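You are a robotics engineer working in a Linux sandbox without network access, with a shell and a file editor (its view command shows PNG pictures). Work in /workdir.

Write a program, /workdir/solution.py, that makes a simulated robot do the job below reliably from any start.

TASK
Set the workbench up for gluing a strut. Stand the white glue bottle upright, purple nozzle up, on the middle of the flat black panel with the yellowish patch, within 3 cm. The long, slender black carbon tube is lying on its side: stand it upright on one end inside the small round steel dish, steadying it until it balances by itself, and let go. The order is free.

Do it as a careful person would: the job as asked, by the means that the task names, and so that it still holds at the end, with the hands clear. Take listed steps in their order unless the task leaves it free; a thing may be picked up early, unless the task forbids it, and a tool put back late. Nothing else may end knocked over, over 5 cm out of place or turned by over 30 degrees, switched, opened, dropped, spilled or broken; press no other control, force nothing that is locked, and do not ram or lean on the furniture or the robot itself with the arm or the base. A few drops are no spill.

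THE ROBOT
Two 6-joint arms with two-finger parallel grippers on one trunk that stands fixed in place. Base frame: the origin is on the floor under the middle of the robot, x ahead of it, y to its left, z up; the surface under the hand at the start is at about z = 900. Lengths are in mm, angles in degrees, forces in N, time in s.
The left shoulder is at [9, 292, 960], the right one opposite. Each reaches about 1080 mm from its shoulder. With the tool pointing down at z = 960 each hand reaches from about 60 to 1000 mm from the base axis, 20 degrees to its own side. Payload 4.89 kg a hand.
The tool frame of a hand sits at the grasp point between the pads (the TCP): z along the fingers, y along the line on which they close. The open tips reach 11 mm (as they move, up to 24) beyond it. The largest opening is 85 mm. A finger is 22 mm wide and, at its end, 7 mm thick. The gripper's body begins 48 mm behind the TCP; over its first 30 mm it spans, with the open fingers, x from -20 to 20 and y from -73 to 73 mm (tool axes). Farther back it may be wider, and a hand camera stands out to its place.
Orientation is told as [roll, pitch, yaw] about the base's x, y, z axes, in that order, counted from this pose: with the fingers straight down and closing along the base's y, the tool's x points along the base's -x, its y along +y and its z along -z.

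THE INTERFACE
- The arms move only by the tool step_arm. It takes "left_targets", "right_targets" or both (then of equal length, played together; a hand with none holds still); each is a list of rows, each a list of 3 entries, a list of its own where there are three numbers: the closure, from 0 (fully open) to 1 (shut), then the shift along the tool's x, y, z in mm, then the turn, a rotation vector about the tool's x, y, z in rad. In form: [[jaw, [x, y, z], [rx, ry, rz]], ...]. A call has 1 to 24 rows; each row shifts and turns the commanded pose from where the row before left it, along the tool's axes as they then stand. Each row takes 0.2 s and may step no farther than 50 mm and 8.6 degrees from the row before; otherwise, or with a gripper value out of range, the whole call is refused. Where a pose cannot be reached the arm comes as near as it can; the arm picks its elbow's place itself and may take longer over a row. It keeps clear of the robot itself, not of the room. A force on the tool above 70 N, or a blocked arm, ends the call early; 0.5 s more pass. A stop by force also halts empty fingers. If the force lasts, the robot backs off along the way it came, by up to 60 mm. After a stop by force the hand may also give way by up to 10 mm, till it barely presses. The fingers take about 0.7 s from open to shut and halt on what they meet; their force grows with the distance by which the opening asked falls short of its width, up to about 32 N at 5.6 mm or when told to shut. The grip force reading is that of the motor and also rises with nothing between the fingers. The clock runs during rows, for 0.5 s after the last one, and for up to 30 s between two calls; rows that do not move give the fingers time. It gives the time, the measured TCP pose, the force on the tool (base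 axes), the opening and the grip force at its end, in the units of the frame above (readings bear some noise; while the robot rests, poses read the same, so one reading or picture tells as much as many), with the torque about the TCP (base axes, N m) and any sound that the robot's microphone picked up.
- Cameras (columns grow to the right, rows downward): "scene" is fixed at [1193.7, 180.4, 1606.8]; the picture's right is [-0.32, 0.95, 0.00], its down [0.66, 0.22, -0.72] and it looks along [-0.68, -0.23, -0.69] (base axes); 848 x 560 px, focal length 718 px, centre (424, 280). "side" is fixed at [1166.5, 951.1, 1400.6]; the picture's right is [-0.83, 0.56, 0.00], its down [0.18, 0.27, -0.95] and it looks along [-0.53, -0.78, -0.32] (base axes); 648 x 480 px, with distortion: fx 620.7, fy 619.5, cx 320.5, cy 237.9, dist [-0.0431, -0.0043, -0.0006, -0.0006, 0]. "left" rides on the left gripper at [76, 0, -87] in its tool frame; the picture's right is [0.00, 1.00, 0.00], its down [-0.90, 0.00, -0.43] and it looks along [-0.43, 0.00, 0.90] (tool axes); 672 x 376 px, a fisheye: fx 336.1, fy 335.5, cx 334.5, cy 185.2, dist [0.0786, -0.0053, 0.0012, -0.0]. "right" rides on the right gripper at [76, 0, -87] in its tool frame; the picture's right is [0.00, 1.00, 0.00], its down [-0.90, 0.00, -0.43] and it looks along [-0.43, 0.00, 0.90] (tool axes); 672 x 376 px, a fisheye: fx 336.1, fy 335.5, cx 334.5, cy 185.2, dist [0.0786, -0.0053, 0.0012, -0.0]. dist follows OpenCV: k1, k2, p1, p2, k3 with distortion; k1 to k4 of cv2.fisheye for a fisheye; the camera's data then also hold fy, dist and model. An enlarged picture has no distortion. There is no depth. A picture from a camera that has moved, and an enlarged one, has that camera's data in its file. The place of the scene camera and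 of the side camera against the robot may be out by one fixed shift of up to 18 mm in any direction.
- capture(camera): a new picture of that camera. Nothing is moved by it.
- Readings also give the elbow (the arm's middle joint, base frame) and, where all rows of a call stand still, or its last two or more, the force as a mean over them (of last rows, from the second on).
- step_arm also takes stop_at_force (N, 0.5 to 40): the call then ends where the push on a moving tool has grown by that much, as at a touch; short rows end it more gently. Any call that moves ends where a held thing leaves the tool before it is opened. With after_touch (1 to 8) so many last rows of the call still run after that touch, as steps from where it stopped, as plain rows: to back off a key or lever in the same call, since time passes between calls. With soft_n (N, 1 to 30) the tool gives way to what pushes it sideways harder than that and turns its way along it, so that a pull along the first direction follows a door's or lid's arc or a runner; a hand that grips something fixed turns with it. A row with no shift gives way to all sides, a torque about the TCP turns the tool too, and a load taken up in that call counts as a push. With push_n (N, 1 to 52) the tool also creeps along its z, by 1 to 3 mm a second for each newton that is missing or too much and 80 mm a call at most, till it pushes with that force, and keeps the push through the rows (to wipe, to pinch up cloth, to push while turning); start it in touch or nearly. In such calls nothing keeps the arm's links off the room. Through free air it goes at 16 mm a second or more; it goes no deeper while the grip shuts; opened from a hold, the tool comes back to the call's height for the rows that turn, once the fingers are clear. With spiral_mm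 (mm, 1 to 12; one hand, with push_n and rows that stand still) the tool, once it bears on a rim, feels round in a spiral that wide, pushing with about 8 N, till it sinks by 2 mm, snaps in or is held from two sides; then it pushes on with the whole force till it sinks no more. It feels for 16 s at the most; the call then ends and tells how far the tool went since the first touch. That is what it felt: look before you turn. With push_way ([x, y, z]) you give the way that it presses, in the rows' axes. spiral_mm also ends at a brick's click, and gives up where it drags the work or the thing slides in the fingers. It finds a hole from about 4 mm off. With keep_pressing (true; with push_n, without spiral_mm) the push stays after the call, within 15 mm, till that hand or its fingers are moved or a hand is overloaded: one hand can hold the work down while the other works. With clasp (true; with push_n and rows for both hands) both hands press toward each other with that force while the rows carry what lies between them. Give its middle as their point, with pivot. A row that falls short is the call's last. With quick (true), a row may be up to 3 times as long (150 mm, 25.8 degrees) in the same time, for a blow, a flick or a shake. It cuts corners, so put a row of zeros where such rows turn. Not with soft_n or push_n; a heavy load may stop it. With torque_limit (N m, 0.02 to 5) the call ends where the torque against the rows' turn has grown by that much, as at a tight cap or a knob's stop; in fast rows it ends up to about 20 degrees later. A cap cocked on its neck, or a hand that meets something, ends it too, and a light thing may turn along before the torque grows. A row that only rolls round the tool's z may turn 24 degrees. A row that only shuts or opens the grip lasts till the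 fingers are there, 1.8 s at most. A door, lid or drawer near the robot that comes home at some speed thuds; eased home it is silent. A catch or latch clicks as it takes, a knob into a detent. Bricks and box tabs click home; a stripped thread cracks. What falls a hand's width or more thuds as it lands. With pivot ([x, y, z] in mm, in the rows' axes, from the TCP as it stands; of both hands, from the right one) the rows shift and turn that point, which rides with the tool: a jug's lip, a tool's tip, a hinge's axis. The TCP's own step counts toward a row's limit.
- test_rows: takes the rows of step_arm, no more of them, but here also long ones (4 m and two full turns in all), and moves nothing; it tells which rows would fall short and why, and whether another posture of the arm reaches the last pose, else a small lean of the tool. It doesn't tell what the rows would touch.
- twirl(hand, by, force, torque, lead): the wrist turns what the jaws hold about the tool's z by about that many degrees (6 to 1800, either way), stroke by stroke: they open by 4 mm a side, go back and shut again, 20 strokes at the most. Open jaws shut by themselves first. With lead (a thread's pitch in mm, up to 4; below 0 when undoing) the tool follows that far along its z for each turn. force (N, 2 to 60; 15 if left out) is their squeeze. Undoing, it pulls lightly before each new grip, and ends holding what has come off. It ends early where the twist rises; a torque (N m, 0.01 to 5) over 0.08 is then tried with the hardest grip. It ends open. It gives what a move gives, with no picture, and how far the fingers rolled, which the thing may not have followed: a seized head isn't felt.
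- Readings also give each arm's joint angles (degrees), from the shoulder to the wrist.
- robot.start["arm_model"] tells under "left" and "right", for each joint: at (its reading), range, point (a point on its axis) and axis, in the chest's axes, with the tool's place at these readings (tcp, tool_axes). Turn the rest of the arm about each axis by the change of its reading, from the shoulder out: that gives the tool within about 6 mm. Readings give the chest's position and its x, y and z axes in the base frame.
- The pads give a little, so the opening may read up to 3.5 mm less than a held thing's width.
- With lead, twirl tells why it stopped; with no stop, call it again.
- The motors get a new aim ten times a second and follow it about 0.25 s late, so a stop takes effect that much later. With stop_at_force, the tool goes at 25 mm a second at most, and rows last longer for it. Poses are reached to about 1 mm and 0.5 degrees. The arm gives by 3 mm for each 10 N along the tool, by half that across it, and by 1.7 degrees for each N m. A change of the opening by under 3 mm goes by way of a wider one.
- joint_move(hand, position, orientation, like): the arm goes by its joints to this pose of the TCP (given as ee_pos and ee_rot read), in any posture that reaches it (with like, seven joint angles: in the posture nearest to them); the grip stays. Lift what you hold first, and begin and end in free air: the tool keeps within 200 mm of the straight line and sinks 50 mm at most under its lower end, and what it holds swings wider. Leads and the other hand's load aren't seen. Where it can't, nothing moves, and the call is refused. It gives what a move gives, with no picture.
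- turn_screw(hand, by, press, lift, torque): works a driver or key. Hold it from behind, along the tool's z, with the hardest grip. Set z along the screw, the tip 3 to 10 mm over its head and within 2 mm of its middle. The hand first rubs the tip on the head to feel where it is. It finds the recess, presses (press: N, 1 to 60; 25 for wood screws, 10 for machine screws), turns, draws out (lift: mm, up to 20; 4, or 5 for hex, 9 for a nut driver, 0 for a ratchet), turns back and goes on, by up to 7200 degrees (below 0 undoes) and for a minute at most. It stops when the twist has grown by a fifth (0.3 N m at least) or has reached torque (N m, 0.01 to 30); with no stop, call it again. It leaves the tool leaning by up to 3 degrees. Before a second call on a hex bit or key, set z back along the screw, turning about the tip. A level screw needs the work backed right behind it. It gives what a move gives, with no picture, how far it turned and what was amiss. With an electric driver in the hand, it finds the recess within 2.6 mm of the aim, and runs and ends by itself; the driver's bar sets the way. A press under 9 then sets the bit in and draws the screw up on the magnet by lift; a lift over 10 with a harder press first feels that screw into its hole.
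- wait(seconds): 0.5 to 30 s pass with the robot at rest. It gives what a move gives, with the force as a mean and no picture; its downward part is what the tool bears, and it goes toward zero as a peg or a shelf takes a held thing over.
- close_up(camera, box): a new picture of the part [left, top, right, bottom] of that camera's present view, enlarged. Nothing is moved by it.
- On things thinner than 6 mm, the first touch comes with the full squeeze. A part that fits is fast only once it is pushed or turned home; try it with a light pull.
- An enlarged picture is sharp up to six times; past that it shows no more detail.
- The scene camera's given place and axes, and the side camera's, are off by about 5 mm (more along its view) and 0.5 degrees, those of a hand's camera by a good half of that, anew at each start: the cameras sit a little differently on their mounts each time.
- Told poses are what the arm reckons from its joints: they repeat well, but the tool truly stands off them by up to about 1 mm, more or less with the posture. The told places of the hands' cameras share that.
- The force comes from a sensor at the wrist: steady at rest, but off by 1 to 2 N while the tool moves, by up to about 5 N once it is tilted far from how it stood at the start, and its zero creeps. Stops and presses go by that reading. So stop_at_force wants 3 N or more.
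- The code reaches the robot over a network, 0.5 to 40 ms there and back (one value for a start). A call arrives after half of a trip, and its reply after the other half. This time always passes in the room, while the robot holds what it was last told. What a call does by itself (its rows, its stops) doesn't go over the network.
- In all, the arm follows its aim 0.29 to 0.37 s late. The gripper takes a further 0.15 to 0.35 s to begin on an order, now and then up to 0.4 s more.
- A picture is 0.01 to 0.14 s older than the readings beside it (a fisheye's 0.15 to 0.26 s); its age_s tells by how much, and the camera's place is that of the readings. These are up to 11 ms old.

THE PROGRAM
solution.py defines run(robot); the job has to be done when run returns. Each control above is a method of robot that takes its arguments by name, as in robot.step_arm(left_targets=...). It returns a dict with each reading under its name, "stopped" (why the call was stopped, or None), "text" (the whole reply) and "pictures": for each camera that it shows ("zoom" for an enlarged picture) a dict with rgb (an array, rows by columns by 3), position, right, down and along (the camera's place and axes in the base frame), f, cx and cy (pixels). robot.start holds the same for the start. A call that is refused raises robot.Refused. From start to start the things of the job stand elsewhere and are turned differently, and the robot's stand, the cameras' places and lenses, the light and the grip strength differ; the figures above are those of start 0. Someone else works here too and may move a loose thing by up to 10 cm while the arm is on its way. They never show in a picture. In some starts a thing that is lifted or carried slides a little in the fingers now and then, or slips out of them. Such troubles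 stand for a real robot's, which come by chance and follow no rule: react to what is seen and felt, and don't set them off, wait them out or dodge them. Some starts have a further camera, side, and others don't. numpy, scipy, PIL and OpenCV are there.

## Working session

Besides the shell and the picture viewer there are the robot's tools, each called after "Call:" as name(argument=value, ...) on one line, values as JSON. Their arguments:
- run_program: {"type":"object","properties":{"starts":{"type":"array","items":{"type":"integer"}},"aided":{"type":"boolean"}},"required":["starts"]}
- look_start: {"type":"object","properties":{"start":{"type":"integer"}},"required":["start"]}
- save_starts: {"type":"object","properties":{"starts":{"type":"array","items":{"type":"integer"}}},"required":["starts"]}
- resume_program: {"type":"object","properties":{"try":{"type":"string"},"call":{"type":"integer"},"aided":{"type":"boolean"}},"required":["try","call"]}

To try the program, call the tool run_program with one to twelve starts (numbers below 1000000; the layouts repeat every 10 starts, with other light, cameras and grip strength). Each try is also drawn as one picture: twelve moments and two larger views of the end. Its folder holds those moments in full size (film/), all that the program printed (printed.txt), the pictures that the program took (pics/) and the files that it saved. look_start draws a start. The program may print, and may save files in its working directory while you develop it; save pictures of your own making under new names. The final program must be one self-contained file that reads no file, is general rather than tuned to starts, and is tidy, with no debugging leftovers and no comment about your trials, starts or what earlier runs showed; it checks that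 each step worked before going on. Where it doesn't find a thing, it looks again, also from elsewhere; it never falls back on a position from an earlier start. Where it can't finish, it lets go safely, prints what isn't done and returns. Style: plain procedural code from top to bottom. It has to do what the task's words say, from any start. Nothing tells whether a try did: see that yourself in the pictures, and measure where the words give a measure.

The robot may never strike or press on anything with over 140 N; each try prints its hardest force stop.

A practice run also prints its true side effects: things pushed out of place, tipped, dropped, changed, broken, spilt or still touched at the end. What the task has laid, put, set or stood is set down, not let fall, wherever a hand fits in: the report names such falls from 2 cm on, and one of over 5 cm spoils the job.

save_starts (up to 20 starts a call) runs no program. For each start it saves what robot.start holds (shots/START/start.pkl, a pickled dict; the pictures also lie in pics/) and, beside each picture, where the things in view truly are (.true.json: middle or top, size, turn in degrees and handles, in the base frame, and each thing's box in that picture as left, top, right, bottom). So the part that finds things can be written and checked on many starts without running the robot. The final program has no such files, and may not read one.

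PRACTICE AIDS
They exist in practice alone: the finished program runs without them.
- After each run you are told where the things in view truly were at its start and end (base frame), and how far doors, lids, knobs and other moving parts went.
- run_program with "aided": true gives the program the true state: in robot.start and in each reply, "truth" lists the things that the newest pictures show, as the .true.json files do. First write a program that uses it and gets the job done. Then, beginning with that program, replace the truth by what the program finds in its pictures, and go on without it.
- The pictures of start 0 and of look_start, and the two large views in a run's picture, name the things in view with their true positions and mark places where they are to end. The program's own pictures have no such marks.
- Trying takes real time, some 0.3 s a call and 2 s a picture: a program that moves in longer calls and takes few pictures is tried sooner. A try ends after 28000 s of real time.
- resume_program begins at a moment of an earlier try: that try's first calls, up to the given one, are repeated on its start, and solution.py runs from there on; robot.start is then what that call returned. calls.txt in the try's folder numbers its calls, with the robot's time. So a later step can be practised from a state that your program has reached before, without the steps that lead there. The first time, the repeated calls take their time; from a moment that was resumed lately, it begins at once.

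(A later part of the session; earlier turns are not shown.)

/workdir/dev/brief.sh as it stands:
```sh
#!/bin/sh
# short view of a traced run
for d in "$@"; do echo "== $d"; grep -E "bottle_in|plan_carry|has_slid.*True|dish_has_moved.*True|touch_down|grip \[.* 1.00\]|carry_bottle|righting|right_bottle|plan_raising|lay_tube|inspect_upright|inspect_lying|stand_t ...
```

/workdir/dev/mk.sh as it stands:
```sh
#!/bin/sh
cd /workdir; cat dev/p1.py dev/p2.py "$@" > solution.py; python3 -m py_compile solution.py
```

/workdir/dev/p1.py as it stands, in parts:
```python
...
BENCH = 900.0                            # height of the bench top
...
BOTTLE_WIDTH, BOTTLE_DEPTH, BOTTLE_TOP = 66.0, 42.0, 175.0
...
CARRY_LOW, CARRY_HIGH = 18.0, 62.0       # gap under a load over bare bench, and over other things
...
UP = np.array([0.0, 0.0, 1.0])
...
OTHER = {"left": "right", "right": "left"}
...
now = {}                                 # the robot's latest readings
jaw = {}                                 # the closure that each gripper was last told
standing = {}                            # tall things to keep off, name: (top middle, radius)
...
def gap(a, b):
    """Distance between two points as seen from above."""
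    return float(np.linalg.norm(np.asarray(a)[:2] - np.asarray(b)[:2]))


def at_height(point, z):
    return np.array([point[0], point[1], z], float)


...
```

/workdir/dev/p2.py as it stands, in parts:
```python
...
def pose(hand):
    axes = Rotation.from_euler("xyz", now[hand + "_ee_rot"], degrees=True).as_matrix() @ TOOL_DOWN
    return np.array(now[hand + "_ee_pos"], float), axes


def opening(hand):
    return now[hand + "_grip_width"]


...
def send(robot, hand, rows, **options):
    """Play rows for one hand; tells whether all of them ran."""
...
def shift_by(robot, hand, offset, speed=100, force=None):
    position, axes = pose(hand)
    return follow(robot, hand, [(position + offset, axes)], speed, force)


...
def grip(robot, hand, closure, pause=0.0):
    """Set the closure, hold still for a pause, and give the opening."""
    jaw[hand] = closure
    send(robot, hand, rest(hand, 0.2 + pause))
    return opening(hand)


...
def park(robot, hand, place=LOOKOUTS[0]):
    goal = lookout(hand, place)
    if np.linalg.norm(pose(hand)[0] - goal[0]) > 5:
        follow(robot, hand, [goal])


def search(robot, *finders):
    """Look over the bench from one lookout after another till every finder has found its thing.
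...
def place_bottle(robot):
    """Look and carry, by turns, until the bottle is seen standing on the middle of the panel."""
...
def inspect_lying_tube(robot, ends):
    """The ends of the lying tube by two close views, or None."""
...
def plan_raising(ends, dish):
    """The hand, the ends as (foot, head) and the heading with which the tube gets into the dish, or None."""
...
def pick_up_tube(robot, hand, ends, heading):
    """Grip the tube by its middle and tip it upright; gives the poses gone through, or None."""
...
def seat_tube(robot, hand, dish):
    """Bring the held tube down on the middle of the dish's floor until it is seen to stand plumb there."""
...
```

Call:
run_program(starts=[29,22], aided=true)

```text
start 29: the program ran to its end; ended at 370 s after 248 calls; force stops 0; side effects: none; picture: runs/018_start29/film.png
truly, at the start (base frame, mm): glue bottle middle [710.0, -454.0, 987.0], turned 50.0 degrees; carbon panel middle [655.0, 445.0, 902.0], turned 119.0 degrees; carbon tube middle [603.0, 0.0, 911.0], turned -90.0 degrees; steel dish middle [740.0, 30.0, 921.0], turned -90.0 degrees; brushless motor middle [870.0, 140.0, 923.0], turned -90.0 degrees
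truly, at the end (base frame, mm): glue bottle middle [645.0, 447.0, 991.0], turned -87.0 degrees; carbon panel middle [654.0, 449.0, 902.0], turned 118.0 degrees; carbon tube middle [736.0, 32.0, 1107.0], turned -155.0 degrees; steel dish middle [740.0, 30.0, 921.0], turned -90.0 degrees
truly, parts that move: shrink sleeve slides from -12 (shut) to 76 (open) mm: -0 at the start, -0 to -0 on the way, -0 at the end; hot air switch turns from 0 (shut) to 24 (open) degrees: -0 at the start, -0 to -0 on the way, -0 at the end; bench scale tare button slides from 0 (shut) to 2 (open) mm: -0 at the start, -0 to -0 on the way, -0 at the end; throttle dial turns from 0 (shut) to 270 (open) degrees: 0 at the start, 0 to 0 on the way, 0 at the end; outer jig screw turns from 0 (shut) to 612 (open) degrees: 0 at the start, 0 to 0 on the way, 0 at the end; near jig screw turns from 0 (shut) to 612 (open) degrees: 0 at the start, 0 to 0 on the way, 0 at the end; wrench jaw slides from -4 (shut) to 16 (open) mm: 0 at the start, 0 to 0 on the way, 0 at the end; wrench thumb screw turns from -315 (shut) to 1440 (open) degrees: 0 at the start, 0 to 0 on the way, 0 at the end
The glue bottle stands on the panel.
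The tube stands in the dish.

start 22: the program ran to its end; ended at 364 s after 235 calls; force stops 0; side effects: none; picture: runs/018_start22/film.png
truly, at the start (base frame, mm): glue bottle middle [730.0, -147.0, 987.0], turned -136.0 degrees; carbon panel middle [742.0, 425.0, 902.0], turned -108.0 degrees; carbon tube middle [653.0, -50.0, 911.0], turned -90.0 degrees; steel dish middle [790.0, -20.0, 921.0], turned -90.0 degrees
truly, at the end (base frame, mm): glue bottle middle [733.0, 421.0, 991.0], turned -89.0 degrees; carbon panel middle [742.0, 425.0, 902.0], turned -107.0 degrees; carbon tube middle [1002.0, 56.0, 930.0], turned -112.0 degrees; steel dish middle [790.0, -20.0, 921.0], turned -90.0 degrees
truly, parts that move: shrink sleeve slides from -12 (shut) to 76 (open) mm: -0 at the start, -0 to -0 on the way, -0 at the end; outer jig screw turns from 0 (shut) to 612 (open) degrees: 0 at the start, 0 to 0 on the way, 0 at the end; near jig screw turns from 0 (shut) to 612 (open) degrees: 0 at the start, 0 to 0 on the way, 0 at the end; wrench thumb screw turns from -315 (shut) to 1440 (open) degrees: 0 at the start, 0 to 0 on the way, 0 at the end; wrench jaw slides from -4 (shut) to 16 (open) mm: 0 at the start, 0 to 0 on the way, 0 at the end
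The glue bottle stands on the panel.
Not done: the tube does not stand in the dish.
```

```bash
cd /workdir && grep -n KNOCKED runs/018_start22/log.txt runs/018_start29/log.txt; dev/brief.sh runs/018_start22 | tail -40
```

```text
runs/018_start22/log.txt:149:KNOCKED [('glue bottle', [764.0, 254.0, 921.0], -88.0), ('carbon tube', [653.0, -50.0, 911.0], -90.0), ('steel dish', [790.0, -20.0, 921.0], -90.0)]
runs/018_start29/log.txt:193:KNOCKED [('glue bottle', [585.0, 323.0, 921.0], 95.0), ('carbon tube', [603.0, 0.0, 911.0], -90.0), ('steel dish', [740.0, 30.0, 921.0], -90.0)]
42.9   follow [right [[[704.4, 42.4, 1040.0] R[0, 0, 90]]] 10] -> False at [705.3, 42.5, 1049.6] w29.1 F[0.1, 0.0, -2.1] stop3
42.9  touch_down [right 28.30 10] -> True at [705.3, 42.5, 1049.6] w29.1 F[0.1, 0.0, -2.1] stop3
46.4 carry_bottle  -> None
56.0 bottle_in  -> {cap:[703.6, 44.8, 1042.0]  upright:True rise:90.00 heading:90}
56.0  plan_carry  -> [left R[0, 0, 90] R[0, 0, 90] [8: [[703.6, 44.8] True] .. [[660.0, 250.0] True]]]
66.8  grip [left 1.00] -> 29.10 at [707.1, 45.3, 1050.0] w29.1 F[0.0, -0.1, -0.5] 
88.1   follow [left [[[659.7, 250.3, 1040.0] R[0, 0, 90]]] 10] -> False at [659.5, 251.0, 1049.8] w29.1 F[-0.2, -0.5, -2.7] stop12
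89.1   follow [left [[[659.7, 250.3, 1040.0] R[0, 0, 90]]] 10] -> False at [659.4, 250.9, 1049.8] w29.1 F[0.1, -0.7, -2.4] stop2
89.1  touch_down [left 28.70 10] -> True at [659.4, 250.9, 1049.8] w29.1 F[0.1, -0.7, -2.4] stop2
92.5 carry_bottle  -> None
101.3 bottle_in  -> {cap:[656.3, 249.1, 1042.0]  upright:True rise:90.00 heading:90}
103.4 grip [left 1.00] -> 0.00 at [603.7, 285.6, 1236.0] w0.0 F[-0.7, 0.1, 0.1] 
120.5  bottle_in  -> {cap:[825.3, 256.1, 921.0]  upright:False rise:0.00 heading:3}
123.1   plan_righting  -> [left [10: [[761.4, 252.8, 1056.0] R[0, 0, 3]] .. [[647.5, 262.5, 988.0] R[0, 0, 90]]]]
131.8   grip [left 1.00] -> 64.70 at [761.3, 252.6, 926.7] w64.7 F[0.3, 0.0, 2.4] 
151.4   touch_down [left 67.30 10] -> True at [648.0, 262.4, 926.6] w64.7 F[0.2, -0.3, -2.8] stop3
157.3  right_bottle  -> None
166.1  bottle_in  -> {cap:[645.8, 321.4, 921.0]  upright:False rise:0.00 heading:90}
168.5   plan_righting  -> [left [10: [[645.8, 257.4, 1056.0] R[0, 45, 90]] .. [[645.0, 257.5, 1023.0] R[0, -45, 45]]]]
177.6   grip [left 1.00] -> 65.20 at [645.6, 257.4, 925.7] w65.2 F[-1.0, 0.9, 1.3] 
194.1   touch_down [left 102.60 10] -> True at [644.2, 258.2, 981.9] w65.2 F[-0.6, 1.6, -0.7] stop3
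199.8  right_bottle  -> None
208.0  bottle_in  -> {cap:[644.8, 261.1, 1042.0]  upright:True rise:90.00 heading:132}
208.0   plan_carry  -> [left R[0, 0, 132] R[0, 0, 90] [7: [[644.8, 261.1] True] .. [[735.0, 422.5] True]]]
220.7   grip [left 1.00] -> 29.10 at [647.7, 263.8, 1050.5] w29.1 F[0.5, -0.1, -0.5] 
242.3   touch_down [left 28.20 10] -> True at [734.7, 422.1, 1054.6] w29.1 F[0.0, -0.4, -2.6] stop3
245.7  carry_bottle  -> None
255.0  bottle_in  -> {cap:[732.8, 420.2, 1042.0]  upright:True rise:90.00 heading:90}
255.0 place_bottle  -> True
264.0  inspect_lying_tube  -> [[651.0, -246.5, 911.0], [649.8, 153.5, 911.0]]
264.0  plan_raising  -> [right [[651.0, -246.5, 911.0], [649.8, 153.5, 911.0]] 45]
276.6   touch_down [right 17.70 7] -> True at [650.8, -46.6, 920.8] w51.2 F[0.3, 0.1, 0.5] stop3
279.2   grip [right 1.00] -> 21.60 at [650.8, -46.6, 925.1] w21.6 F[0.5, 0.1, -0.3] 
293.2   upright tilt 0.79 off 143.5
303.1   upright tilt 0.51 off 2.6
314.2   touch_down [right 40 5] -> True at [779.1, -27.8, 1110.4] w21.6 F[-1.5, -1.8, 0.6] stop4
319.9   upright tilt 0.48 off 1.6
343.6  inspect_upright_tube  -> None
364.3 stand_tube  -> False
364.3 bottle_is_on_panel  -> True
```

View /workdir/runs/018_start22/film.png

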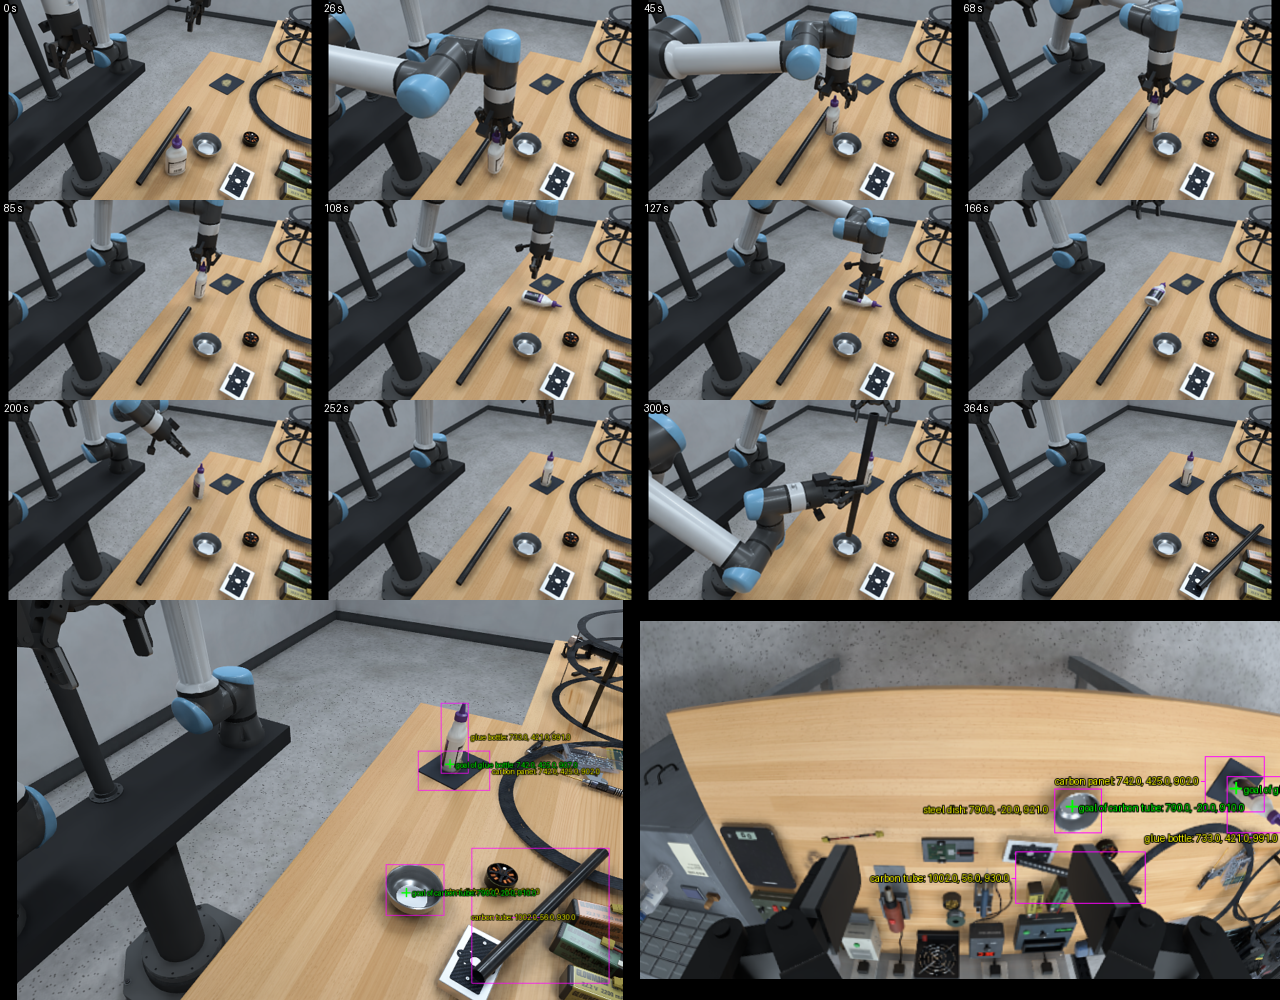

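```bash
cd /workdir && awk '$1>=290 && $1<=346' runs/018_start22/log.txt | cut -c1-260; tail -60 runs/018_start22/calls.txt | cut -c1-200; ls runs/018_start22/film runs/018_start22/pics | tail -50
```

```text
290.3    follow [left [[[612.7, 160.0, 1294.2] R[0, -31, -80]]]] -> True at [612.6, 159.6, 1294.5] w84.8 F[-1.4, 0.0, 0.8] 
293.2    follow [left [[[442.2, -10.4, 1294.2] R[0, -31, -10]]]] -> True at [441.9, -10.1, 1294.2] w84.8 F[-1.4, 1.9, 1.0] 
293.2    fit_tube  -> [[644.4, -48.0, 966.5], [647.3, -43.3, 1366.5]]
293.2    best_match  -> [0.79 [785.0, -20.0] 0]
293.2   inspect_upright_tube  -> [[[644.3, -48.2, 952.5], [647.2, -43.5, 1352.4]] [785.0, -20.0, 907.0]] tilt 0.79 off 143.5
297.1   follow [right [[[640.0, -55.3, 1182.9] R[-42, -90, 86]] [[780.7, -27.1, 1182.9] R[-42, -90, 86]]] 60] -> True at [781.0, -26.3, 1182.8] w21.6 F[-2.5, -1.3, -0.5] 
300.2    follow [left [[[748.8, 187.8, 1294.2] R[0, -31, -80]]]] -> True at [748.1, 189.4, 1295.5] w84.8 F[-1.0, 0.2, 0.6] 
303.1    follow [left [[[578.3, 17.3, 1294.2] R[0, -31, -10]]]] -> True at [578.4, 16.9, 1293.8] w84.8 F[-0.6, 2.0, 1.5] 
303.1    fit_tube  -> [[786.2, -17.6, 968.9], [788.7, -15.2, 1368.8]]
303.1    best_match  -> [0.91 [785.0, -20.0] 0]
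303.1   inspect_upright_tube  -> [[[786.2, -17.6, 968.9], [788.7, -15.2, 1368.8]] [785.0, -20.0, 907.0]] tilt 0.51 off 2.6
304.6   follow [right [[[780.6, -26.3, 1182.9] R[-42, -90, 86]] [[779.4, -28.7, 1182.9] R[-42, -90, 86]]] 60] -> True at [780.4, -28.6, 1183.4] w21.6 F[-2.1, -1.0, -0.6] 
308.0   follow [right [[[779.4, -28.7, 1128.9] R[-42, -90, 86]]] 20] -> True at [779.5, -27.8, 1128.7] w21.6 F[-2.3, -1.8, -0.2] 
312.9    follow [right [[[779.5, -27.8, 1088.7] R[-47, -90, 92]]] 5] -> False at [779.3, -27.8, 1110.4] w21.6 F[-2.0, -1.9, 0.4] stopped in row 22 (right hand): the force on the tool changed by as much as
314.2    follow [right [[[779.5, -27.8, 1088.7] R[-47, -90, 92]]] 5] -> False at [779.1, -27.8, 1110.4] w21.6 F[-1.5, -1.8, 0.6] stopped in row 4 (right hand): the force on the tool changed by as much as 
314.2   touch_down [right 40 5] -> True at [779.1, -27.8, 1110.4] w21.6 F[-1.5, -1.8, 0.6] stopped in row 4 (right hand): the force on the tool changed by as much as 
317.0    follow [left [[[748.5, 187.9, 1294.2] R[0, -31, -80]]]] -> True at [748.3, 187.8, 1293.9] w84.8 F[-1.5, -0.7, 0.2] 
319.9    follow [left [[[578.1, 17.4, 1294.2] R[0, -31, -10]]]] -> True at [577.7, 18.4, 1293.8] w84.8 F[-1.7, 1.9, 1.1] 
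319.9    fit_tube  -> [[784.0, -18.8, 896.5], [787.0, -17.4, 1296.5]]
319.9    best_match  -> [0.90 [785.0, -20.0] 0]
319.9   inspect_upright_tube  -> [[[784.0, -18.8, 896.5], [787.0, -17.4, 1296.5]] [785.0, -20.0, 907.0]] tilt 0.48 off 1.6
319.9  seat_tube  -> [[784.0, -18.8, 896.5], [787.0, -17.4, 1296.5]]
323.2  grip [right 0.67] -> 28.30 at [779.0, -27.8, 1110.5] w28.3 F[-2.0, -1.3, -0.7] 
325.5  grip [right 0.45] -> 46.50 at [779.0, -27.8, 1110.5] w46.5 F[-2.0, -1.4, -0.5] 
327.3  grip [right 0.00] -> 85.10 at [779.0, -27.8, 1110.5] w85.1 F[-2.1, -1.5, -0.7] 
330.3  follow [right [[[701.1, -105.4, 1110.8] R[-43, -90, 87]]] 60 None] -> True at [700.9, -104.7, 1110.5] w85.1 F[-1.8, -1.5, 0.1] 
333.7  follow [right [[[497.4, -260.0, 1374.4] R[0, -8, 0]]]] -> True at [496.6, -261.1, 1373.7] w85.1 F[0.2, 0.1, 0.6] 
336.6   follow [left [[[747.5, 188.2, 1294.2] R[0, -31, -80]]]] -> True at [746.9, 189.2, 1295.3] w84.8 F[-0.9, 0.4, -0.2] 
339.4   follow [left [[[577.0, 17.7, 1294.2] R[0, -31, -10]]]] -> True at [578.3, 16.9, 1294.6] w84.8 F[-0.8, 1.8, 1.0] 
339.4   fit_tube  -> None
339.4   best_match  -> [0.87 [785.0, -20.0] 0]
341.6   follow [left [[[635.3, 129.9, 1294.2] R[0, -31, -45]]]] -> True at [635.4, 129.6, 1294.4] w84.8 F[-1.7, 1.5, 1.3] 
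343.6   follow [left [[[577.0, 17.7, 1294.2] R[0, -31, -10]]]] -> True at [576.2, 18.0, 1294.7] w84.8 F[-2.1, 1.6, 1.1] 
343.6   fit_tube  -> None
343.6   best_match  -> [0.80 [787.5, -20.0] 0]
343.6  inspect_upright_tube  -> None
176 262.1 s step_arm
177 262.1 s capture
178 264.0 s step_arm
179 264.0 s capture
180 267.5 s step_arm
181 267.6 s capture
182 269.0 s step_arm
183 270.8 s step_arm
184 272.9 s step_arm
185 275.5 s step_arm
186 276.6 s step_arm
187 277.8 s step_arm
188 279.2 s step_arm
189 284.7 s step_arm
190 287.1 s step_arm
191 290.3 s step_arm
192 290.4 s capture
193 293.2 s step_arm
194 293.2 s capture
195 297.1 s step_arm
196 300.2 s step_arm
197 300.2 s capture
198 303.1 s step_arm
199 303.1 s capture
200 304.6 s step_arm
201 308.0 s step_arm
202 312.9 s step_arm
203 314.2 s step_arm
204 317.0 s step_arm
205 317.1 s capture
206 319.9 s step_arm
207 319.9 s capture
208 323.2 s step_arm
209 325.5 s step_arm
210 327.3 s step_arm
211 330.3 s step_arm
212 333.7 s step_arm
213 336.6 s step_arm
214 336.6 s capture
215 339.4 s step_arm
216 339.5 s capture
217 341.6 s step_arm
218 341.6 s capture
219 343.6 s step_arm
220 343.7 s capture
221 346.1 s step_arm
222 346.2 s capture
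223 346.2 s capture
224 350.0 s step_arm
225 351.6 s step_arm
226 351.6 s capture
227 351.7 s capture
228 355.8 s step_arm
229 358.1 s step_arm
230 358.1 s capture
231 358.1 s capture
232 362.3 s step_arm
233 364.3 s step_arm
234 364.3 s capture
235 364.4 s capture
201_left.json
201_left.png
203_left.json
203_left.png
205_left.json
205_left.png
206_right.json
206_right.png
208_right.json
208_right.png
210_right.json
210_right.png
213_right.json
213_right.png
225_left.json
225_left.png
227_left.json
227_left.png
231_left.json
231_left.png
233_left.json
233_left.png
240_left.json
240_left.png
242_left.json
242_left.png
250_left.json
250_left.png
252_left.json
252_left.png
254_left.json
254_left.png
256_left.json
256_left.png
258_left.json
258_left.png
259_right.json
259_right.png
263_left.json
263_left.png
264_right.json
264_right.png
267_left.json
267_left.png
268_right.json
268_right.png
271_left.json
271_left.png
272_right.json
272_right.png
```

```bash
cd /workdir && cat > dev/watch.py <<'EOF'

# ---- development harness: release with the truth printed at each step
def _tube(robot, tag):
    r = robot.capture(camera='scene')
    t = [t for t in r['truth'] if t['name'] == 'carbon tube']
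    print(tag, round(now['time_s'], 1), [{k: v for k, v in x.items() if k not in ('name', 'box', 'boxes')} for x in t], 'w', opening('right'), 'F', now['right_wrist_force'])
def run(robot):
    now.update(robot.start); jaw.update(left=0.0, right=1.0)
    hand = 'right'
    _tube(robot, 'held')
    grip(robot, hand, 0.67, pause=2.0); _tube(robot, '0.67')
    grip(robot, hand, 0.45, pause=1.0); _tube(robot, '0.45')
    grip(robot, hand, 0.0, pause=0.4); _tube(robot, '0')
    shift_by(robot, hand, -pose(hand)[1][:, 2] * 110, 60); _tube(robot, 'back')
    park(robot, hand); _tube(robot, 'parked')
    now.update(robot.wait(seconds=3)); _tube(robot, 'later')
EOF
dev/mk.sh dev/watch.py; sed -n 1,5p runs/018_start22/calls.txt
```

```text
1 2.3 s step_arm
2 4.3 s step_arm
3 4.3 s capture
4 4.4 s capture
5 7.2 s step_arm
```

Call:
resume_program(try="018_start22", call=207, aided=true)

```text
start 22: the program ran to its end; ended at 337 s after 13 calls; force stops 0; side effects: none; picture: runs/019_start22/film.png
truly, at the start (base frame, mm): glue bottle middle [730.0, -147.0, 987.0], turned -136.0 degrees; carbon panel middle [742.0, 425.0, 902.0], turned -108.0 degrees; carbon tube middle [653.0, -50.0, 911.0], turned -90.0 degrees; steel dish middle [790.0, -20.0, 921.0], turned -90.0 degrees
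truly, at the end (base frame, mm): glue bottle middle [733.0, 421.0, 991.0], turned -89.0 degrees; carbon panel middle [742.0, 425.0, 902.0], turned -107.0 degrees; carbon tube middle [1002.0, 56.0, 930.0], turned -112.0 degrees; steel dish middle [790.0, -20.0, 921.0], turned -90.0 degrees
truly, parts that move: wrench jaw slides from -4 (shut) to 16 (open) mm: 0 at the start, 0 to 0 on the way, 0 at the end
held 319.9 [{'centre': [789.0, -17.0, 1107.0], 'size': [400.0, 22.0, 22.0], 'yaw': -136.0, 'tilt': 89, 'foot_top_z': [907.0, 1307.0]}] w 21.6 F [-2.1, -1.6, -0.1]
0.67 323.2 [{'centre': [1002.0, 56.0, 930.0], 'size': [400.0, 22.0, 22.0], 'yaw': -112.0, 'tilt': 101, 'foot_top_z': [914.0, 947.0]}] w 28.3 F [-2.1, -1.3, -0.4]
0.45 325.5 [{'centre': [1002.0, 56.0, 930.0], 'size': [400.0, 22.0, 22.0], 'yaw': -112.0, 'tilt': 101, 'foot_top_z': [914.0, 947.0]}] w 46.5 F [-2.0, -1.3, -0.5]
0 327.4 [{'centre': [1002.0, 56.0, 930.0], 'size': [400.0, 22.0, 22.0], 'yaw': -112.0, 'tilt': 101, 'foot_top_z': [914.0, 947.0]}] w 85.1 F [-2.2, -1.5, -0.6]
back 330.4 [{'centre': [1002.0, 56.0, 930.0], 'size': [400.0, 22.0, 22.0], 'yaw': -112.0, 'tilt': 101, 'foot_top_z': [914.0, 947.0]}] w 85.1 F [-2.0, -1.5, 0.1]
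parked 333.9 [{'centre': [1002.0, 56.0, 930.0], 'size': [400.0, 22.0, 22.0], 'yaw': -112.0, 'tilt': 101, 'foot_top_z': [914.0, 947.0]}] w 85.1 F [0.4, 0.2, 0.2]
later 337.5 [{'centre': [1002.0, 56.0, 930.0], 'size': [400.0, 22.0, 22.0], 'yaw': -112.0, 'tilt': 101, 'foot_top_z': [914.0, 947.0]}] w 85.1 F [0.5, 0.0, 0.2]
```

```bash
cd /workdir && cat > dev/watch.py <<'EOF'

# ---- development harness: release with the truth printed at each step
import time
def _tube(robot, tag, cam='right'):
    r = robot.capture(camera=cam)
    t = [t for t in r['truth'] if t['name'] == 'carbon tube']
    print(tag, r.get('time_s'), [{k: v for k, v in x.items() if k in ('centre', 'yaw', 'tilt', 'foot_top_z')} for x in t], 'w', opening('right'), 'F', now['right_wrist_force'], 'M', now['right_moment'])
def run(robot):
    now.update(robot.start); jaw.update(left=0.0, right=1.0)
    hand = 'right'
    now.update(robot.wait(seconds=1))
    print(pose(hand))
    _tube(robot, 'held'); _tube(robot, 'held', 'left')
    grip(robot, hand, 0.67)
    for k in range(8):
        _tube(robot, '0.67', 'left'); time.sleep(0.1)
    now.update(robot.wait(seconds=1)); _tube(robot, 'later', 'left')
EOF
dev/mk.sh dev/watch.py
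```

```text
(no output)
```

Call:
resume_program(try="018_start22", call=207, aided=true)

```text
start 22: the program ran to its end; ended at 325 s after 14 calls; force stops 0; side effects: none; picture: runs/020_start22/film.png
truly, at the start (base frame, mm): glue bottle middle [730.0, -147.0, 987.0], turned -136.0 degrees; carbon panel middle [742.0, 425.0, 902.0], turned -108.0 degrees; carbon tube middle [653.0, -50.0, 911.0], turned -90.0 degrees; steel dish middle [790.0, -20.0, 921.0], turned -90.0 degrees
truly, at the end (base frame, mm): glue bottle middle [733.0, 421.0, 991.0], turned -89.0 degrees; carbon panel middle [742.0, 425.0, 902.0], turned -107.0 degrees; carbon tube middle [981.0, 69.0, 917.0], turned -94.0 degrees; steel dish middle [790.0, -20.0, 921.0], turned -90.0 degrees; near jig screw middle [924.0, -64.0, 924.0], turned to 0.0 degrees (shut 0.0, open 612.0); carbon motor plate middle [920.0, -100.0, 921.0], turned -97.0 degrees; assembly jig middle [920.0, -100.0, 910.0], turned -97.0 degrees; brushless motor middle [920.0, 90.0, 923.0], turned -90.0 degrees; battery pack middle [1075.0, 0.0, 925.0], turned -8.0 degrees; clamped circuit board middle [920.0, -290.0, 909.0], turned -90.0 degrees; battery pack middle [1095.0, -65.0, 925.0], turned 4.0 degrees; battery pack middle [1091.0, 75.0, 925.0], turned 11.0 degrees; soldering iron middle [1042.0, -200.0, 938.0], turned 180.0 degrees; iron rest top [1075.0, -200.0, 930.0], turned -90.0 degrees; iron cord middle [1123.0, -161.0, 907.0]
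truly, parts that move: near jig screw turns from 0 (shut) to 612 (open) degrees: 0 at the start, 0 to 0 on the way, 0 at the end
(array([ 779.1,  -28. , 1110.5]), array([[-2.37518965e-04, -7.05871991e-01,  7.08339379e-01],
       [-5.23057377e-03,  7.08330586e-01,  7.05861475e-01],
       [-9.99986292e-01, -3.53736589e-03, -3.86035747e-03]]))
held None [{'centre': [789.0, -17.0, 1107.0], 'yaw': -135.0, 'tilt': 89, 'foot_top_z': [907.0, 1307.0]}] w 21.6 F [-2.0, -1.4, -0.4] M [0.1, 0.05, -0.13]
held None [{'centre': [789.0, -17.0, 1107.0], 'yaw': -135.0, 'tilt': 89, 'foot_top_z': [907.0, 1307.0]}] w 21.6 F [-2.0, -1.4, -0.4] M [0.1, 0.05, -0.13]
0.67 None [{'centre': [807.0, -4.0, 1107.0], 'yaw': -143.0, 'tilt': 83, 'foot_top_z': [907.0, 1307.0]}] w 28.3 F [-2.1, -1.5, -0.4] M [0.1, 0.05, -0.12]
0.67 None [{'centre': [821.0, 6.0, 1105.0], 'yaw': -143.0, 'tilt': 79, 'foot_top_z': [906.0, 1304.0]}] w 28.3 F [-2.1, -1.5, -0.4] M [0.1, 0.05, -0.12]
0.67 None [{'centre': [852.0, 30.0, 1095.0], 'yaw': -143.0, 'tilt': 68, 'foot_top_z': [906.0, 1284.0]}] w 28.3 F [-2.1, -1.5, -0.4] M [0.1, 0.05, -0.12]
0.67 None [{'centre': [903.0, 67.0, 1042.0], 'yaw': -143.0, 'tilt': 45, 'foot_top_z': [904.0, 1180.0]}] w 28.3 F [-2.1, -1.5, -0.4] M [0.1, 0.05, -0.12]
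0.67 None [{'centre': [955.0, 86.0, 963.0], 'yaw': -139.0, 'tilt': 43, 'foot_top_z': [906.0, 1019.0]}] w 28.3 F [-2.1, -1.5, -0.4] M [0.1, 0.05, -0.12]
0.67 None [{'centre': [1006.0, 70.0, 935.0], 'yaw': -117.0, 'tilt': 84, 'foot_top_z': [915.0, 956.0]}] w 28.3 F [-2.1, -1.5, -0.4] M [0.1, 0.05, -0.12]
0.67 None [{'centre': [1005.0, 67.0, 922.0], 'yaw': -96.0, 'tilt': 114, 'foot_top_z': [905.0, 939.0]}] w 28.3 F [-2.1, -1.5, -0.4] M [0.1, 0.05, -0.12]
0.67 None [{'centre': [1002.0, 67.0, 919.0], 'yaw': -95.0, 'tilt': 112, 'foot_top_z': [899.0, 940.0]}] w 28.3 F [-2.1, -1.5, -0.4] M [0.1, 0.05, -0.12]
later None [{'centre': [981.0, 69.0, 917.0], 'yaw': -94.0, 'tilt': 21, 'foot_top_z': [897.0, 937.0]}] w 28.3 F [-2.1, -1.4, -0.5] M [0.11, 0.02, -0.13]
```

```bash
cd /workdir && cat > dev/watch.py <<'EOF'

# ---- development harness: release with the truth printed at each step
import time
def _c(robot, cam='left'):
    r = robot.capture(camera=cam)
    t = [t for t in r['truth'] if t['name'] == 'carbon tube']
    return (int(t[0]['centre'][0]), int(t[0]['centre'][1]), t[0]['tilt'], int(t[0]['yaw'])) if t else None
def _series(robot, tag, n=6):
    out = []
    for k in range(n):
        out.append(_c(robot)); time.sleep(0.05)
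    print(tag, 't', round(now['time_s'], 2), 'w', opening('right'), 'g', now['right_grasp_force'], 'F', now['right_wrist_force'], out)
def run(robot):
    now.update(robot.start); jaw.update(left=0.0, right=1.0)
    hand = 'right'
    _series(robot, 'held', 1)
    for mm in (17, 20.5, 24, 28, 36):
        jaw[hand] = 1 - mm / 85.3
        send(robot, hand, [[jaw[hand], [0, 0, 0], [0, 0, 0]]])
        _series(robot, mm)
        now.update(robot.wait(seconds=1)); _series(robot, '  later', 1)
EOF
dev/mk.sh dev/watch.py
```

```text
(no output)
```

Call:
resume_program(try="018_start22", call=207, aided=true)

```text
start 22: the program ran to its end; ended at 337 s after 46 calls; force stops 0; side effects: carbon tube is still touched; picture: runs/021_start22/film.png
truly, at the start (base frame, mm): glue bottle middle [730.0, -147.0, 987.0], turned -136.0 degrees; carbon panel middle [742.0, 425.0, 902.0], turned -108.0 degrees; carbon tube middle [653.0, -50.0, 911.0], turned -90.0 degrees; steel dish middle [790.0, -20.0, 921.0], turned -90.0 degrees
truly, at the end (base frame, mm): glue bottle middle [733.0, 421.0, 991.0], turned -89.0 degrees; carbon panel middle [742.0, 425.0, 902.0], turned -107.0 degrees; carbon tube middle [756.0, -50.0, 1103.0], turned 47.0 degrees; steel dish middle [790.0, -20.0, 921.0], turned -90.0 degrees; near jig screw middle [924.0, -64.0, 924.0], turned to 0.0 degrees (shut 0.0, open 612.0); carbon motor plate middle [920.0, -100.0, 921.0], turned -97.0 degrees; assembly jig middle [920.0, -100.0, 910.0], turned -97.0 degrees; brushless motor middle [920.0, 90.0, 923.0], turned -90.0 degrees; battery pack middle [1075.0, 0.0, 925.0], turned -8.0 degrees; clamped circuit board middle [920.0, -290.0, 909.0], turned -90.0 degrees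; battery pack middle [1095.0, -65.0, 925.0], turned 4.0 degrees; battery pack middle [1090.0, 75.0, 925.0], turned 11.0 degrees; soldering iron middle [1042.0, -200.0, 938.0], turned 180.0 degrees; iron rest top [1075.0, -200.0, 930.0], turned -90.0 degrees; iron cord middle [1123.0, -161.0, 907.0]
truly, parts that move: near jig screw turns from 0 (shut) to 612 (open) degrees: 0 at the start, 0 to 0 on the way, 0 at the end
held t 319.9 w 21.6 g 43.4 F [-2.1, -1.6, -0.1] [(789, -17, 89, -135)]
17 t 321.5 w 21.6 g 23.0 F [-2.0, -1.4, -0.4] [(789, -17, 89, -134), (789, -17, 89, -134), (789, -17, 89, -134), (789, -17, 89, -134), (789, -17, 89, -134), (789, -17, 89, -134)]
  later t 323.5 w 21.6 g 23.1 F [-1.8, -1.5, -0.7] [(789, -17, 89, -134)]
20.5 t 325.2 w 22.1 g 12.7 F [-2.3, -1.5, -0.5] [(794, -12, 87, -135), (794, -12, 87, -135), (794, -12, 87, -135), (794, -12, 87, -135), (794, -12, 87, -135), (794, -12, 87, -135)]
  later t 327.2 w 22.1 g 7.7 F [-2.2, -1.6, -0.6] [(794, -12, 87, -135)]
24 t 328.9 w 24.1 g 0.0 F [-1.9, -1.7, -0.8] [(756, -50, 103, 47), (756, -50, 103, 47), (756, -50, 103, 47), (756, -50, 103, 47), (756, -50, 103, 47), (756, -50, 103, 47)]
  later t 330.9 w 24.1 g 0.0 F [-2.3, -1.4, -0.4] [(756, -50, 104, 47)]
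28 t 332.0 w 28.0 g 0.0 F [-2.1, -1.4, -0.6] [(756, -50, 104, 47), (756, -50, 104, 47), (756, -50, 104, 47), (756, -50, 104, 47), (756, -50, 104, 47), (756, -50, 104, 47)]
  later t 334.0 w 28.0 g 0.1 F [-2.1, -1.5, -0.5] [(756, -50, 104, 47)]
36 t 335.4 w 36.1 g 0.1 F [-1.8, -1.7, -0.7] [(756, -50, 104, 47), (756, -50, 104, 47), (756, -50, 104, 47), (756, -50, 104, 47), (756, -50, 104, 47), (756, -50, 104, 47)]
  later t 337.4 w 36.1 g 0.0 F [-2.0, -1.5, -0.5] [(756, -50, 104, 47)]
```

```bash
cd /workdir && cat > dev/watch.py <<'EOF'

# ---- development harness: release with the truth printed at each step
import time
def _c(robot, cam='left'):
    r = robot.capture(camera=cam)
    t = [t for t in r['truth'] if t['name'] == 'carbon tube']
    return np.array(t[0]['centre']) if t else np.full(3, np.nan)
def _series(robot, tag, n=14):
    out = []
    R = pose('right')[1]
    for k in range(n):
        d = (_c(robot) - _c0) @ R
        out.append(f'{d[2]:.0f}/{d[1]:.0f}'); time.sleep(0.04)
    print(tag, 't', round(now['time_s'], 2), 'w', opening('right'), 'g', now['right_grasp_force'], 'F', now['right_wrist_force'], ' '.join(out))
def run(robot):
    global _c0
    now.update(robot.start); jaw.update(left=0.0, right=1.0)
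    hand = 'right'
    _c0 = _c(robot)
    print('in hand', ((_c0 - pose(hand)[0]) @ pose(hand)[1]).round(1))
    for mm in STEPS:
        jaw[hand] = 1 - mm / 85.3
        send(robot, hand, [[jaw[hand], [0, 0, 0], [0, 0, 0]]])
        _series(robot, mm, 14 if mm > 19 else 1)
    now.update(robot.wait(seconds=2)); _series(robot, '  later', 5)
EOF
echo "STEPS=(18.3, 28)" > dev/v.py; dev/mk.sh dev/watch.py dev/v.py
```

```text
(no output)
```

Call:
resume_program(try="018_start22", call=207, aided=true)

```text
start 22: the program ran to its end; ended at 327 s after 24 calls; force stops 0; side effects: none; picture: runs/022_start22/film.png
truly, at the start (base frame, mm): glue bottle middle [730.0, -147.0, 987.0], turned -136.0 degrees; carbon panel middle [742.0, 425.0, 902.0], turned -108.0 degrees; carbon tube middle [653.0, -50.0, 911.0], turned -90.0 degrees; steel dish middle [790.0, -20.0, 921.0], turned -90.0 degrees
truly, at the end (base frame, mm): glue bottle middle [733.0, 421.0, 991.0], turned -89.0 degrees; carbon panel middle [742.0, 425.0, 902.0], turned -107.0 degrees; carbon tube middle [788.0, -19.0, 1107.0], turned -141.0 degrees; steel dish middle [790.0, -20.0, 921.0], turned -90.0 degrees; near jig screw middle [924.0, -64.0, 924.0], turned to 0.0 degrees (shut 0.0, open 612.0); carbon motor plate middle [920.0, -100.0, 921.0], turned -97.0 degrees; assembly jig middle [920.0, -100.0, 910.0], turned -97.0 degrees; brushless motor middle [920.0, 90.0, 923.0], turned -90.0 degrees; battery pack middle [1075.0, 0.0, 925.0], turned -8.0 degrees; clamped circuit board middle [920.0, -290.0, 909.0], turned -90.0 degrees; battery pack middle [1095.0, -65.0, 925.0], turned 4.0 degrees; battery pack middle [1090.0, 75.0, 925.0], turned 11.0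 degrees; soldering iron middle [1042.0, -200.0, 938.0], turned 180.0 degrees; iron rest top [1075.0, -200.0, 930.0], turned -90.0 degrees; iron cord middle [1123.0, -161.0, 907.0]
truly, parts that move: near jig screw turns from 0 (shut) to 612 (open) degrees: 0 at the start, 0 to 0 on the way, 0 at the end
in hand [ 3.5  0.8 14.8]
18.3 t 321.4 w 21.6 g 15.1 F [-1.8, -1.4, -0.5] 0/0
28 t 322.9 w 28.0 g 0.0 F [-1.8, -1.5, -0.5] 0/0 -1/-0 -3/-0 -4/-0 -2/-1 -1/-1 -2/-1 -3/-0 -3/-0 -1/-0 -3/-0 -3/-0 -2/-1 -3/-0
  later t 326.5 w 28.0 g 0.0 F [-2.0, -1.6, -0.6] -2/-1 -2/-1 -2/-1 -2/-1 -2/-1
```

```bash
cd /workdir && echo "STEPS=(50,)" > dev/v.py; dev/mk.sh dev/watch.py dev/v.py
```

```text
(no output)
```

Call:
resume_program(try="018_start22", call=207, aided=true)

```text
start 22: the program ran to its end; ended at 325 s after 22 calls; force stops 0; side effects: none; picture: runs/023_start22/film.png
truly, at the start (base frame, mm): glue bottle middle [730.0, -147.0, 987.0], turned -136.0 degrees; carbon panel middle [742.0, 425.0, 902.0], turned -108.0 degrees; carbon tube middle [653.0, -50.0, 911.0], turned -90.0 degrees; steel dish middle [790.0, -20.0, 921.0], turned -90.0 degrees
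truly, at the end (base frame, mm): glue bottle middle [733.0, 421.0, 991.0], turned -89.0 degrees; carbon panel middle [742.0, 425.0, 902.0], turned -107.0 degrees; carbon tube middle [992.0, 112.0, 924.0], turned -132.0 degrees; steel dish middle [790.0, -20.0, 921.0], turned -90.0 degrees; near jig screw middle [924.0, -64.0, 924.0], turned to 0.0 degrees (shut 0.0, open 612.0); carbon motor plate middle [920.0, -100.0, 921.0], turned -97.0 degrees; assembly jig middle [920.0, -100.0, 910.0], turned -97.0 degrees; brushless motor middle [920.0, 90.0, 923.0], turned -90.0 degrees; battery pack middle [1075.0, 0.0, 925.0], turned -8.0 degrees; clamped circuit board middle [920.0, -290.0, 909.0], turned -90.0 degrees; battery pack middle [1095.0, -65.0, 925.0], turned 4.0 degrees; battery pack middle [1090.0, 75.0, 925.0], turned 11.0 degrees; soldering iron middle [1042.0, -200.0, 938.0], turned 180.0 degrees; iron rest top [1075.0, -200.0, 930.0], turned -90.0 degrees; iron cord middle [1123.0, -161.0, 907.0]
truly, parts that move: near jig screw turns from 0 (shut) to 612 (open) degrees: 0 at the start, 0 to 0 on the way, 0 at the end
in hand [ 3.5  0.8 14.8]
50 t 321.4 w 50.4 g 0.0 F [-2.0, -1.4, -0.4] 107/-15 143/-19 184/-25 200/-36 216/-47 232/-56 236/-51 234/-51 236/-51 236/-51 236/-51 236/-51 236/-51 236/-51
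  later t 325.0 w 50.4 g 0.0 F [-2.0, -1.5, -0.6] 236/-51 236/-51 236/-51 236/-51 236/-51
```

```bash
cd /workdir && cat > dev/wobble.py <<'EOF'

# ---- development harness: seat and release the tube again and again, and log how far it rocks
import time
_out = open('wobble.txt', 'w')
def _c(robot, cam):
    r = robot.capture(camera=cam)
    t = [t for t in r['truth'] if t['name'] == 'carbon tube']
    return np.array(t[0]['centre']) if t else np.full(3, np.nan)
def _try(robot, hand, short, wide):
    cam = OTHER[hand]
    c0 = _c(robot, cam); p, R = pose(hand); w0 = opening(hand); g0 = now[hand + '_grasp_force']
    if short:
        grip(robot, hand, 1 - (w0 - short) / 85.3, 0.4)
    g1 = now[hand + '_grasp_force']; w1 = opening(hand); c1 = _c(robot, cam)
    grip(robot, hand, 1 - wide / 85.3)
    cs = []
    for k in range(9):
        cs.append(_c(robot, cam)); time.sleep(0.06)
    now.update(robot.wait(seconds=4))
    c2 = _c(robot, cam)
    d = (np.array(cs) - c2) @ R
    fell = not abs(c2[2] - 1107) < 1.5 or np.linalg.norm(c2 - c0) > 15
    _out.write(f'short {short} wide {wide} w {w0}/{w1} g {g0}/{g1} z_in_hand {((c0 - p) @ R)[2]:.1f} lean {((c0 - c2) @ R)[2]:.0f}/{((c0 - c2) @ R)[1]:.0f} '
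               f'eased {np.linalg.norm(c1 - c0):.0f} amp {np.abs(d[:, 2]).max():.1f}/{np.abs(d[:, 1]).max():.1f} {"FELL" if fell else ""}\n'); _out.flush()
    return not fell
def run(robot):
    now.update(robot.start); jaw.update(left=0.0, right=0.0)
    (ends, dish, cap), _ = search(robot, lying_tube_in, dish_in, rough_cap_in)
    place_bottle(robot) if gap(cap, dish) < 330 or gap(cap, ends.mean(0)) < 330 else standing.update(bottle=(at_height(cap, BENCH + BOTTLE_TOP), 33))
    (ends, dish), _ = search(robot, lying_tube_in, dish_in)
    ends = inspect_lying_tube(robot, ends); park(robot, 'left')
    hand, ends, heading = plan_raising(ends, dish)
    park(robot, OTHER[hand])
    pick_up_tube(robot, hand, ends, heading)
    for short, wide in CASES:
        if seat_tube(robot, hand, dish) is None or not _try(robot, hand, short, wide):
            return
        grip(robot, hand, 1.0)
        shift_by(robot, hand, UP * CARRY_HIGH)
EOF
echo "CASES=[(3.4,28),(3.4,28),(3.4,25.5),(4.2,28),(3.4,36),(0,28),(0,28)]" > dev/v.py; dev/mk.sh dev/wobble.py dev/v.py
```

```text
(no output)
```

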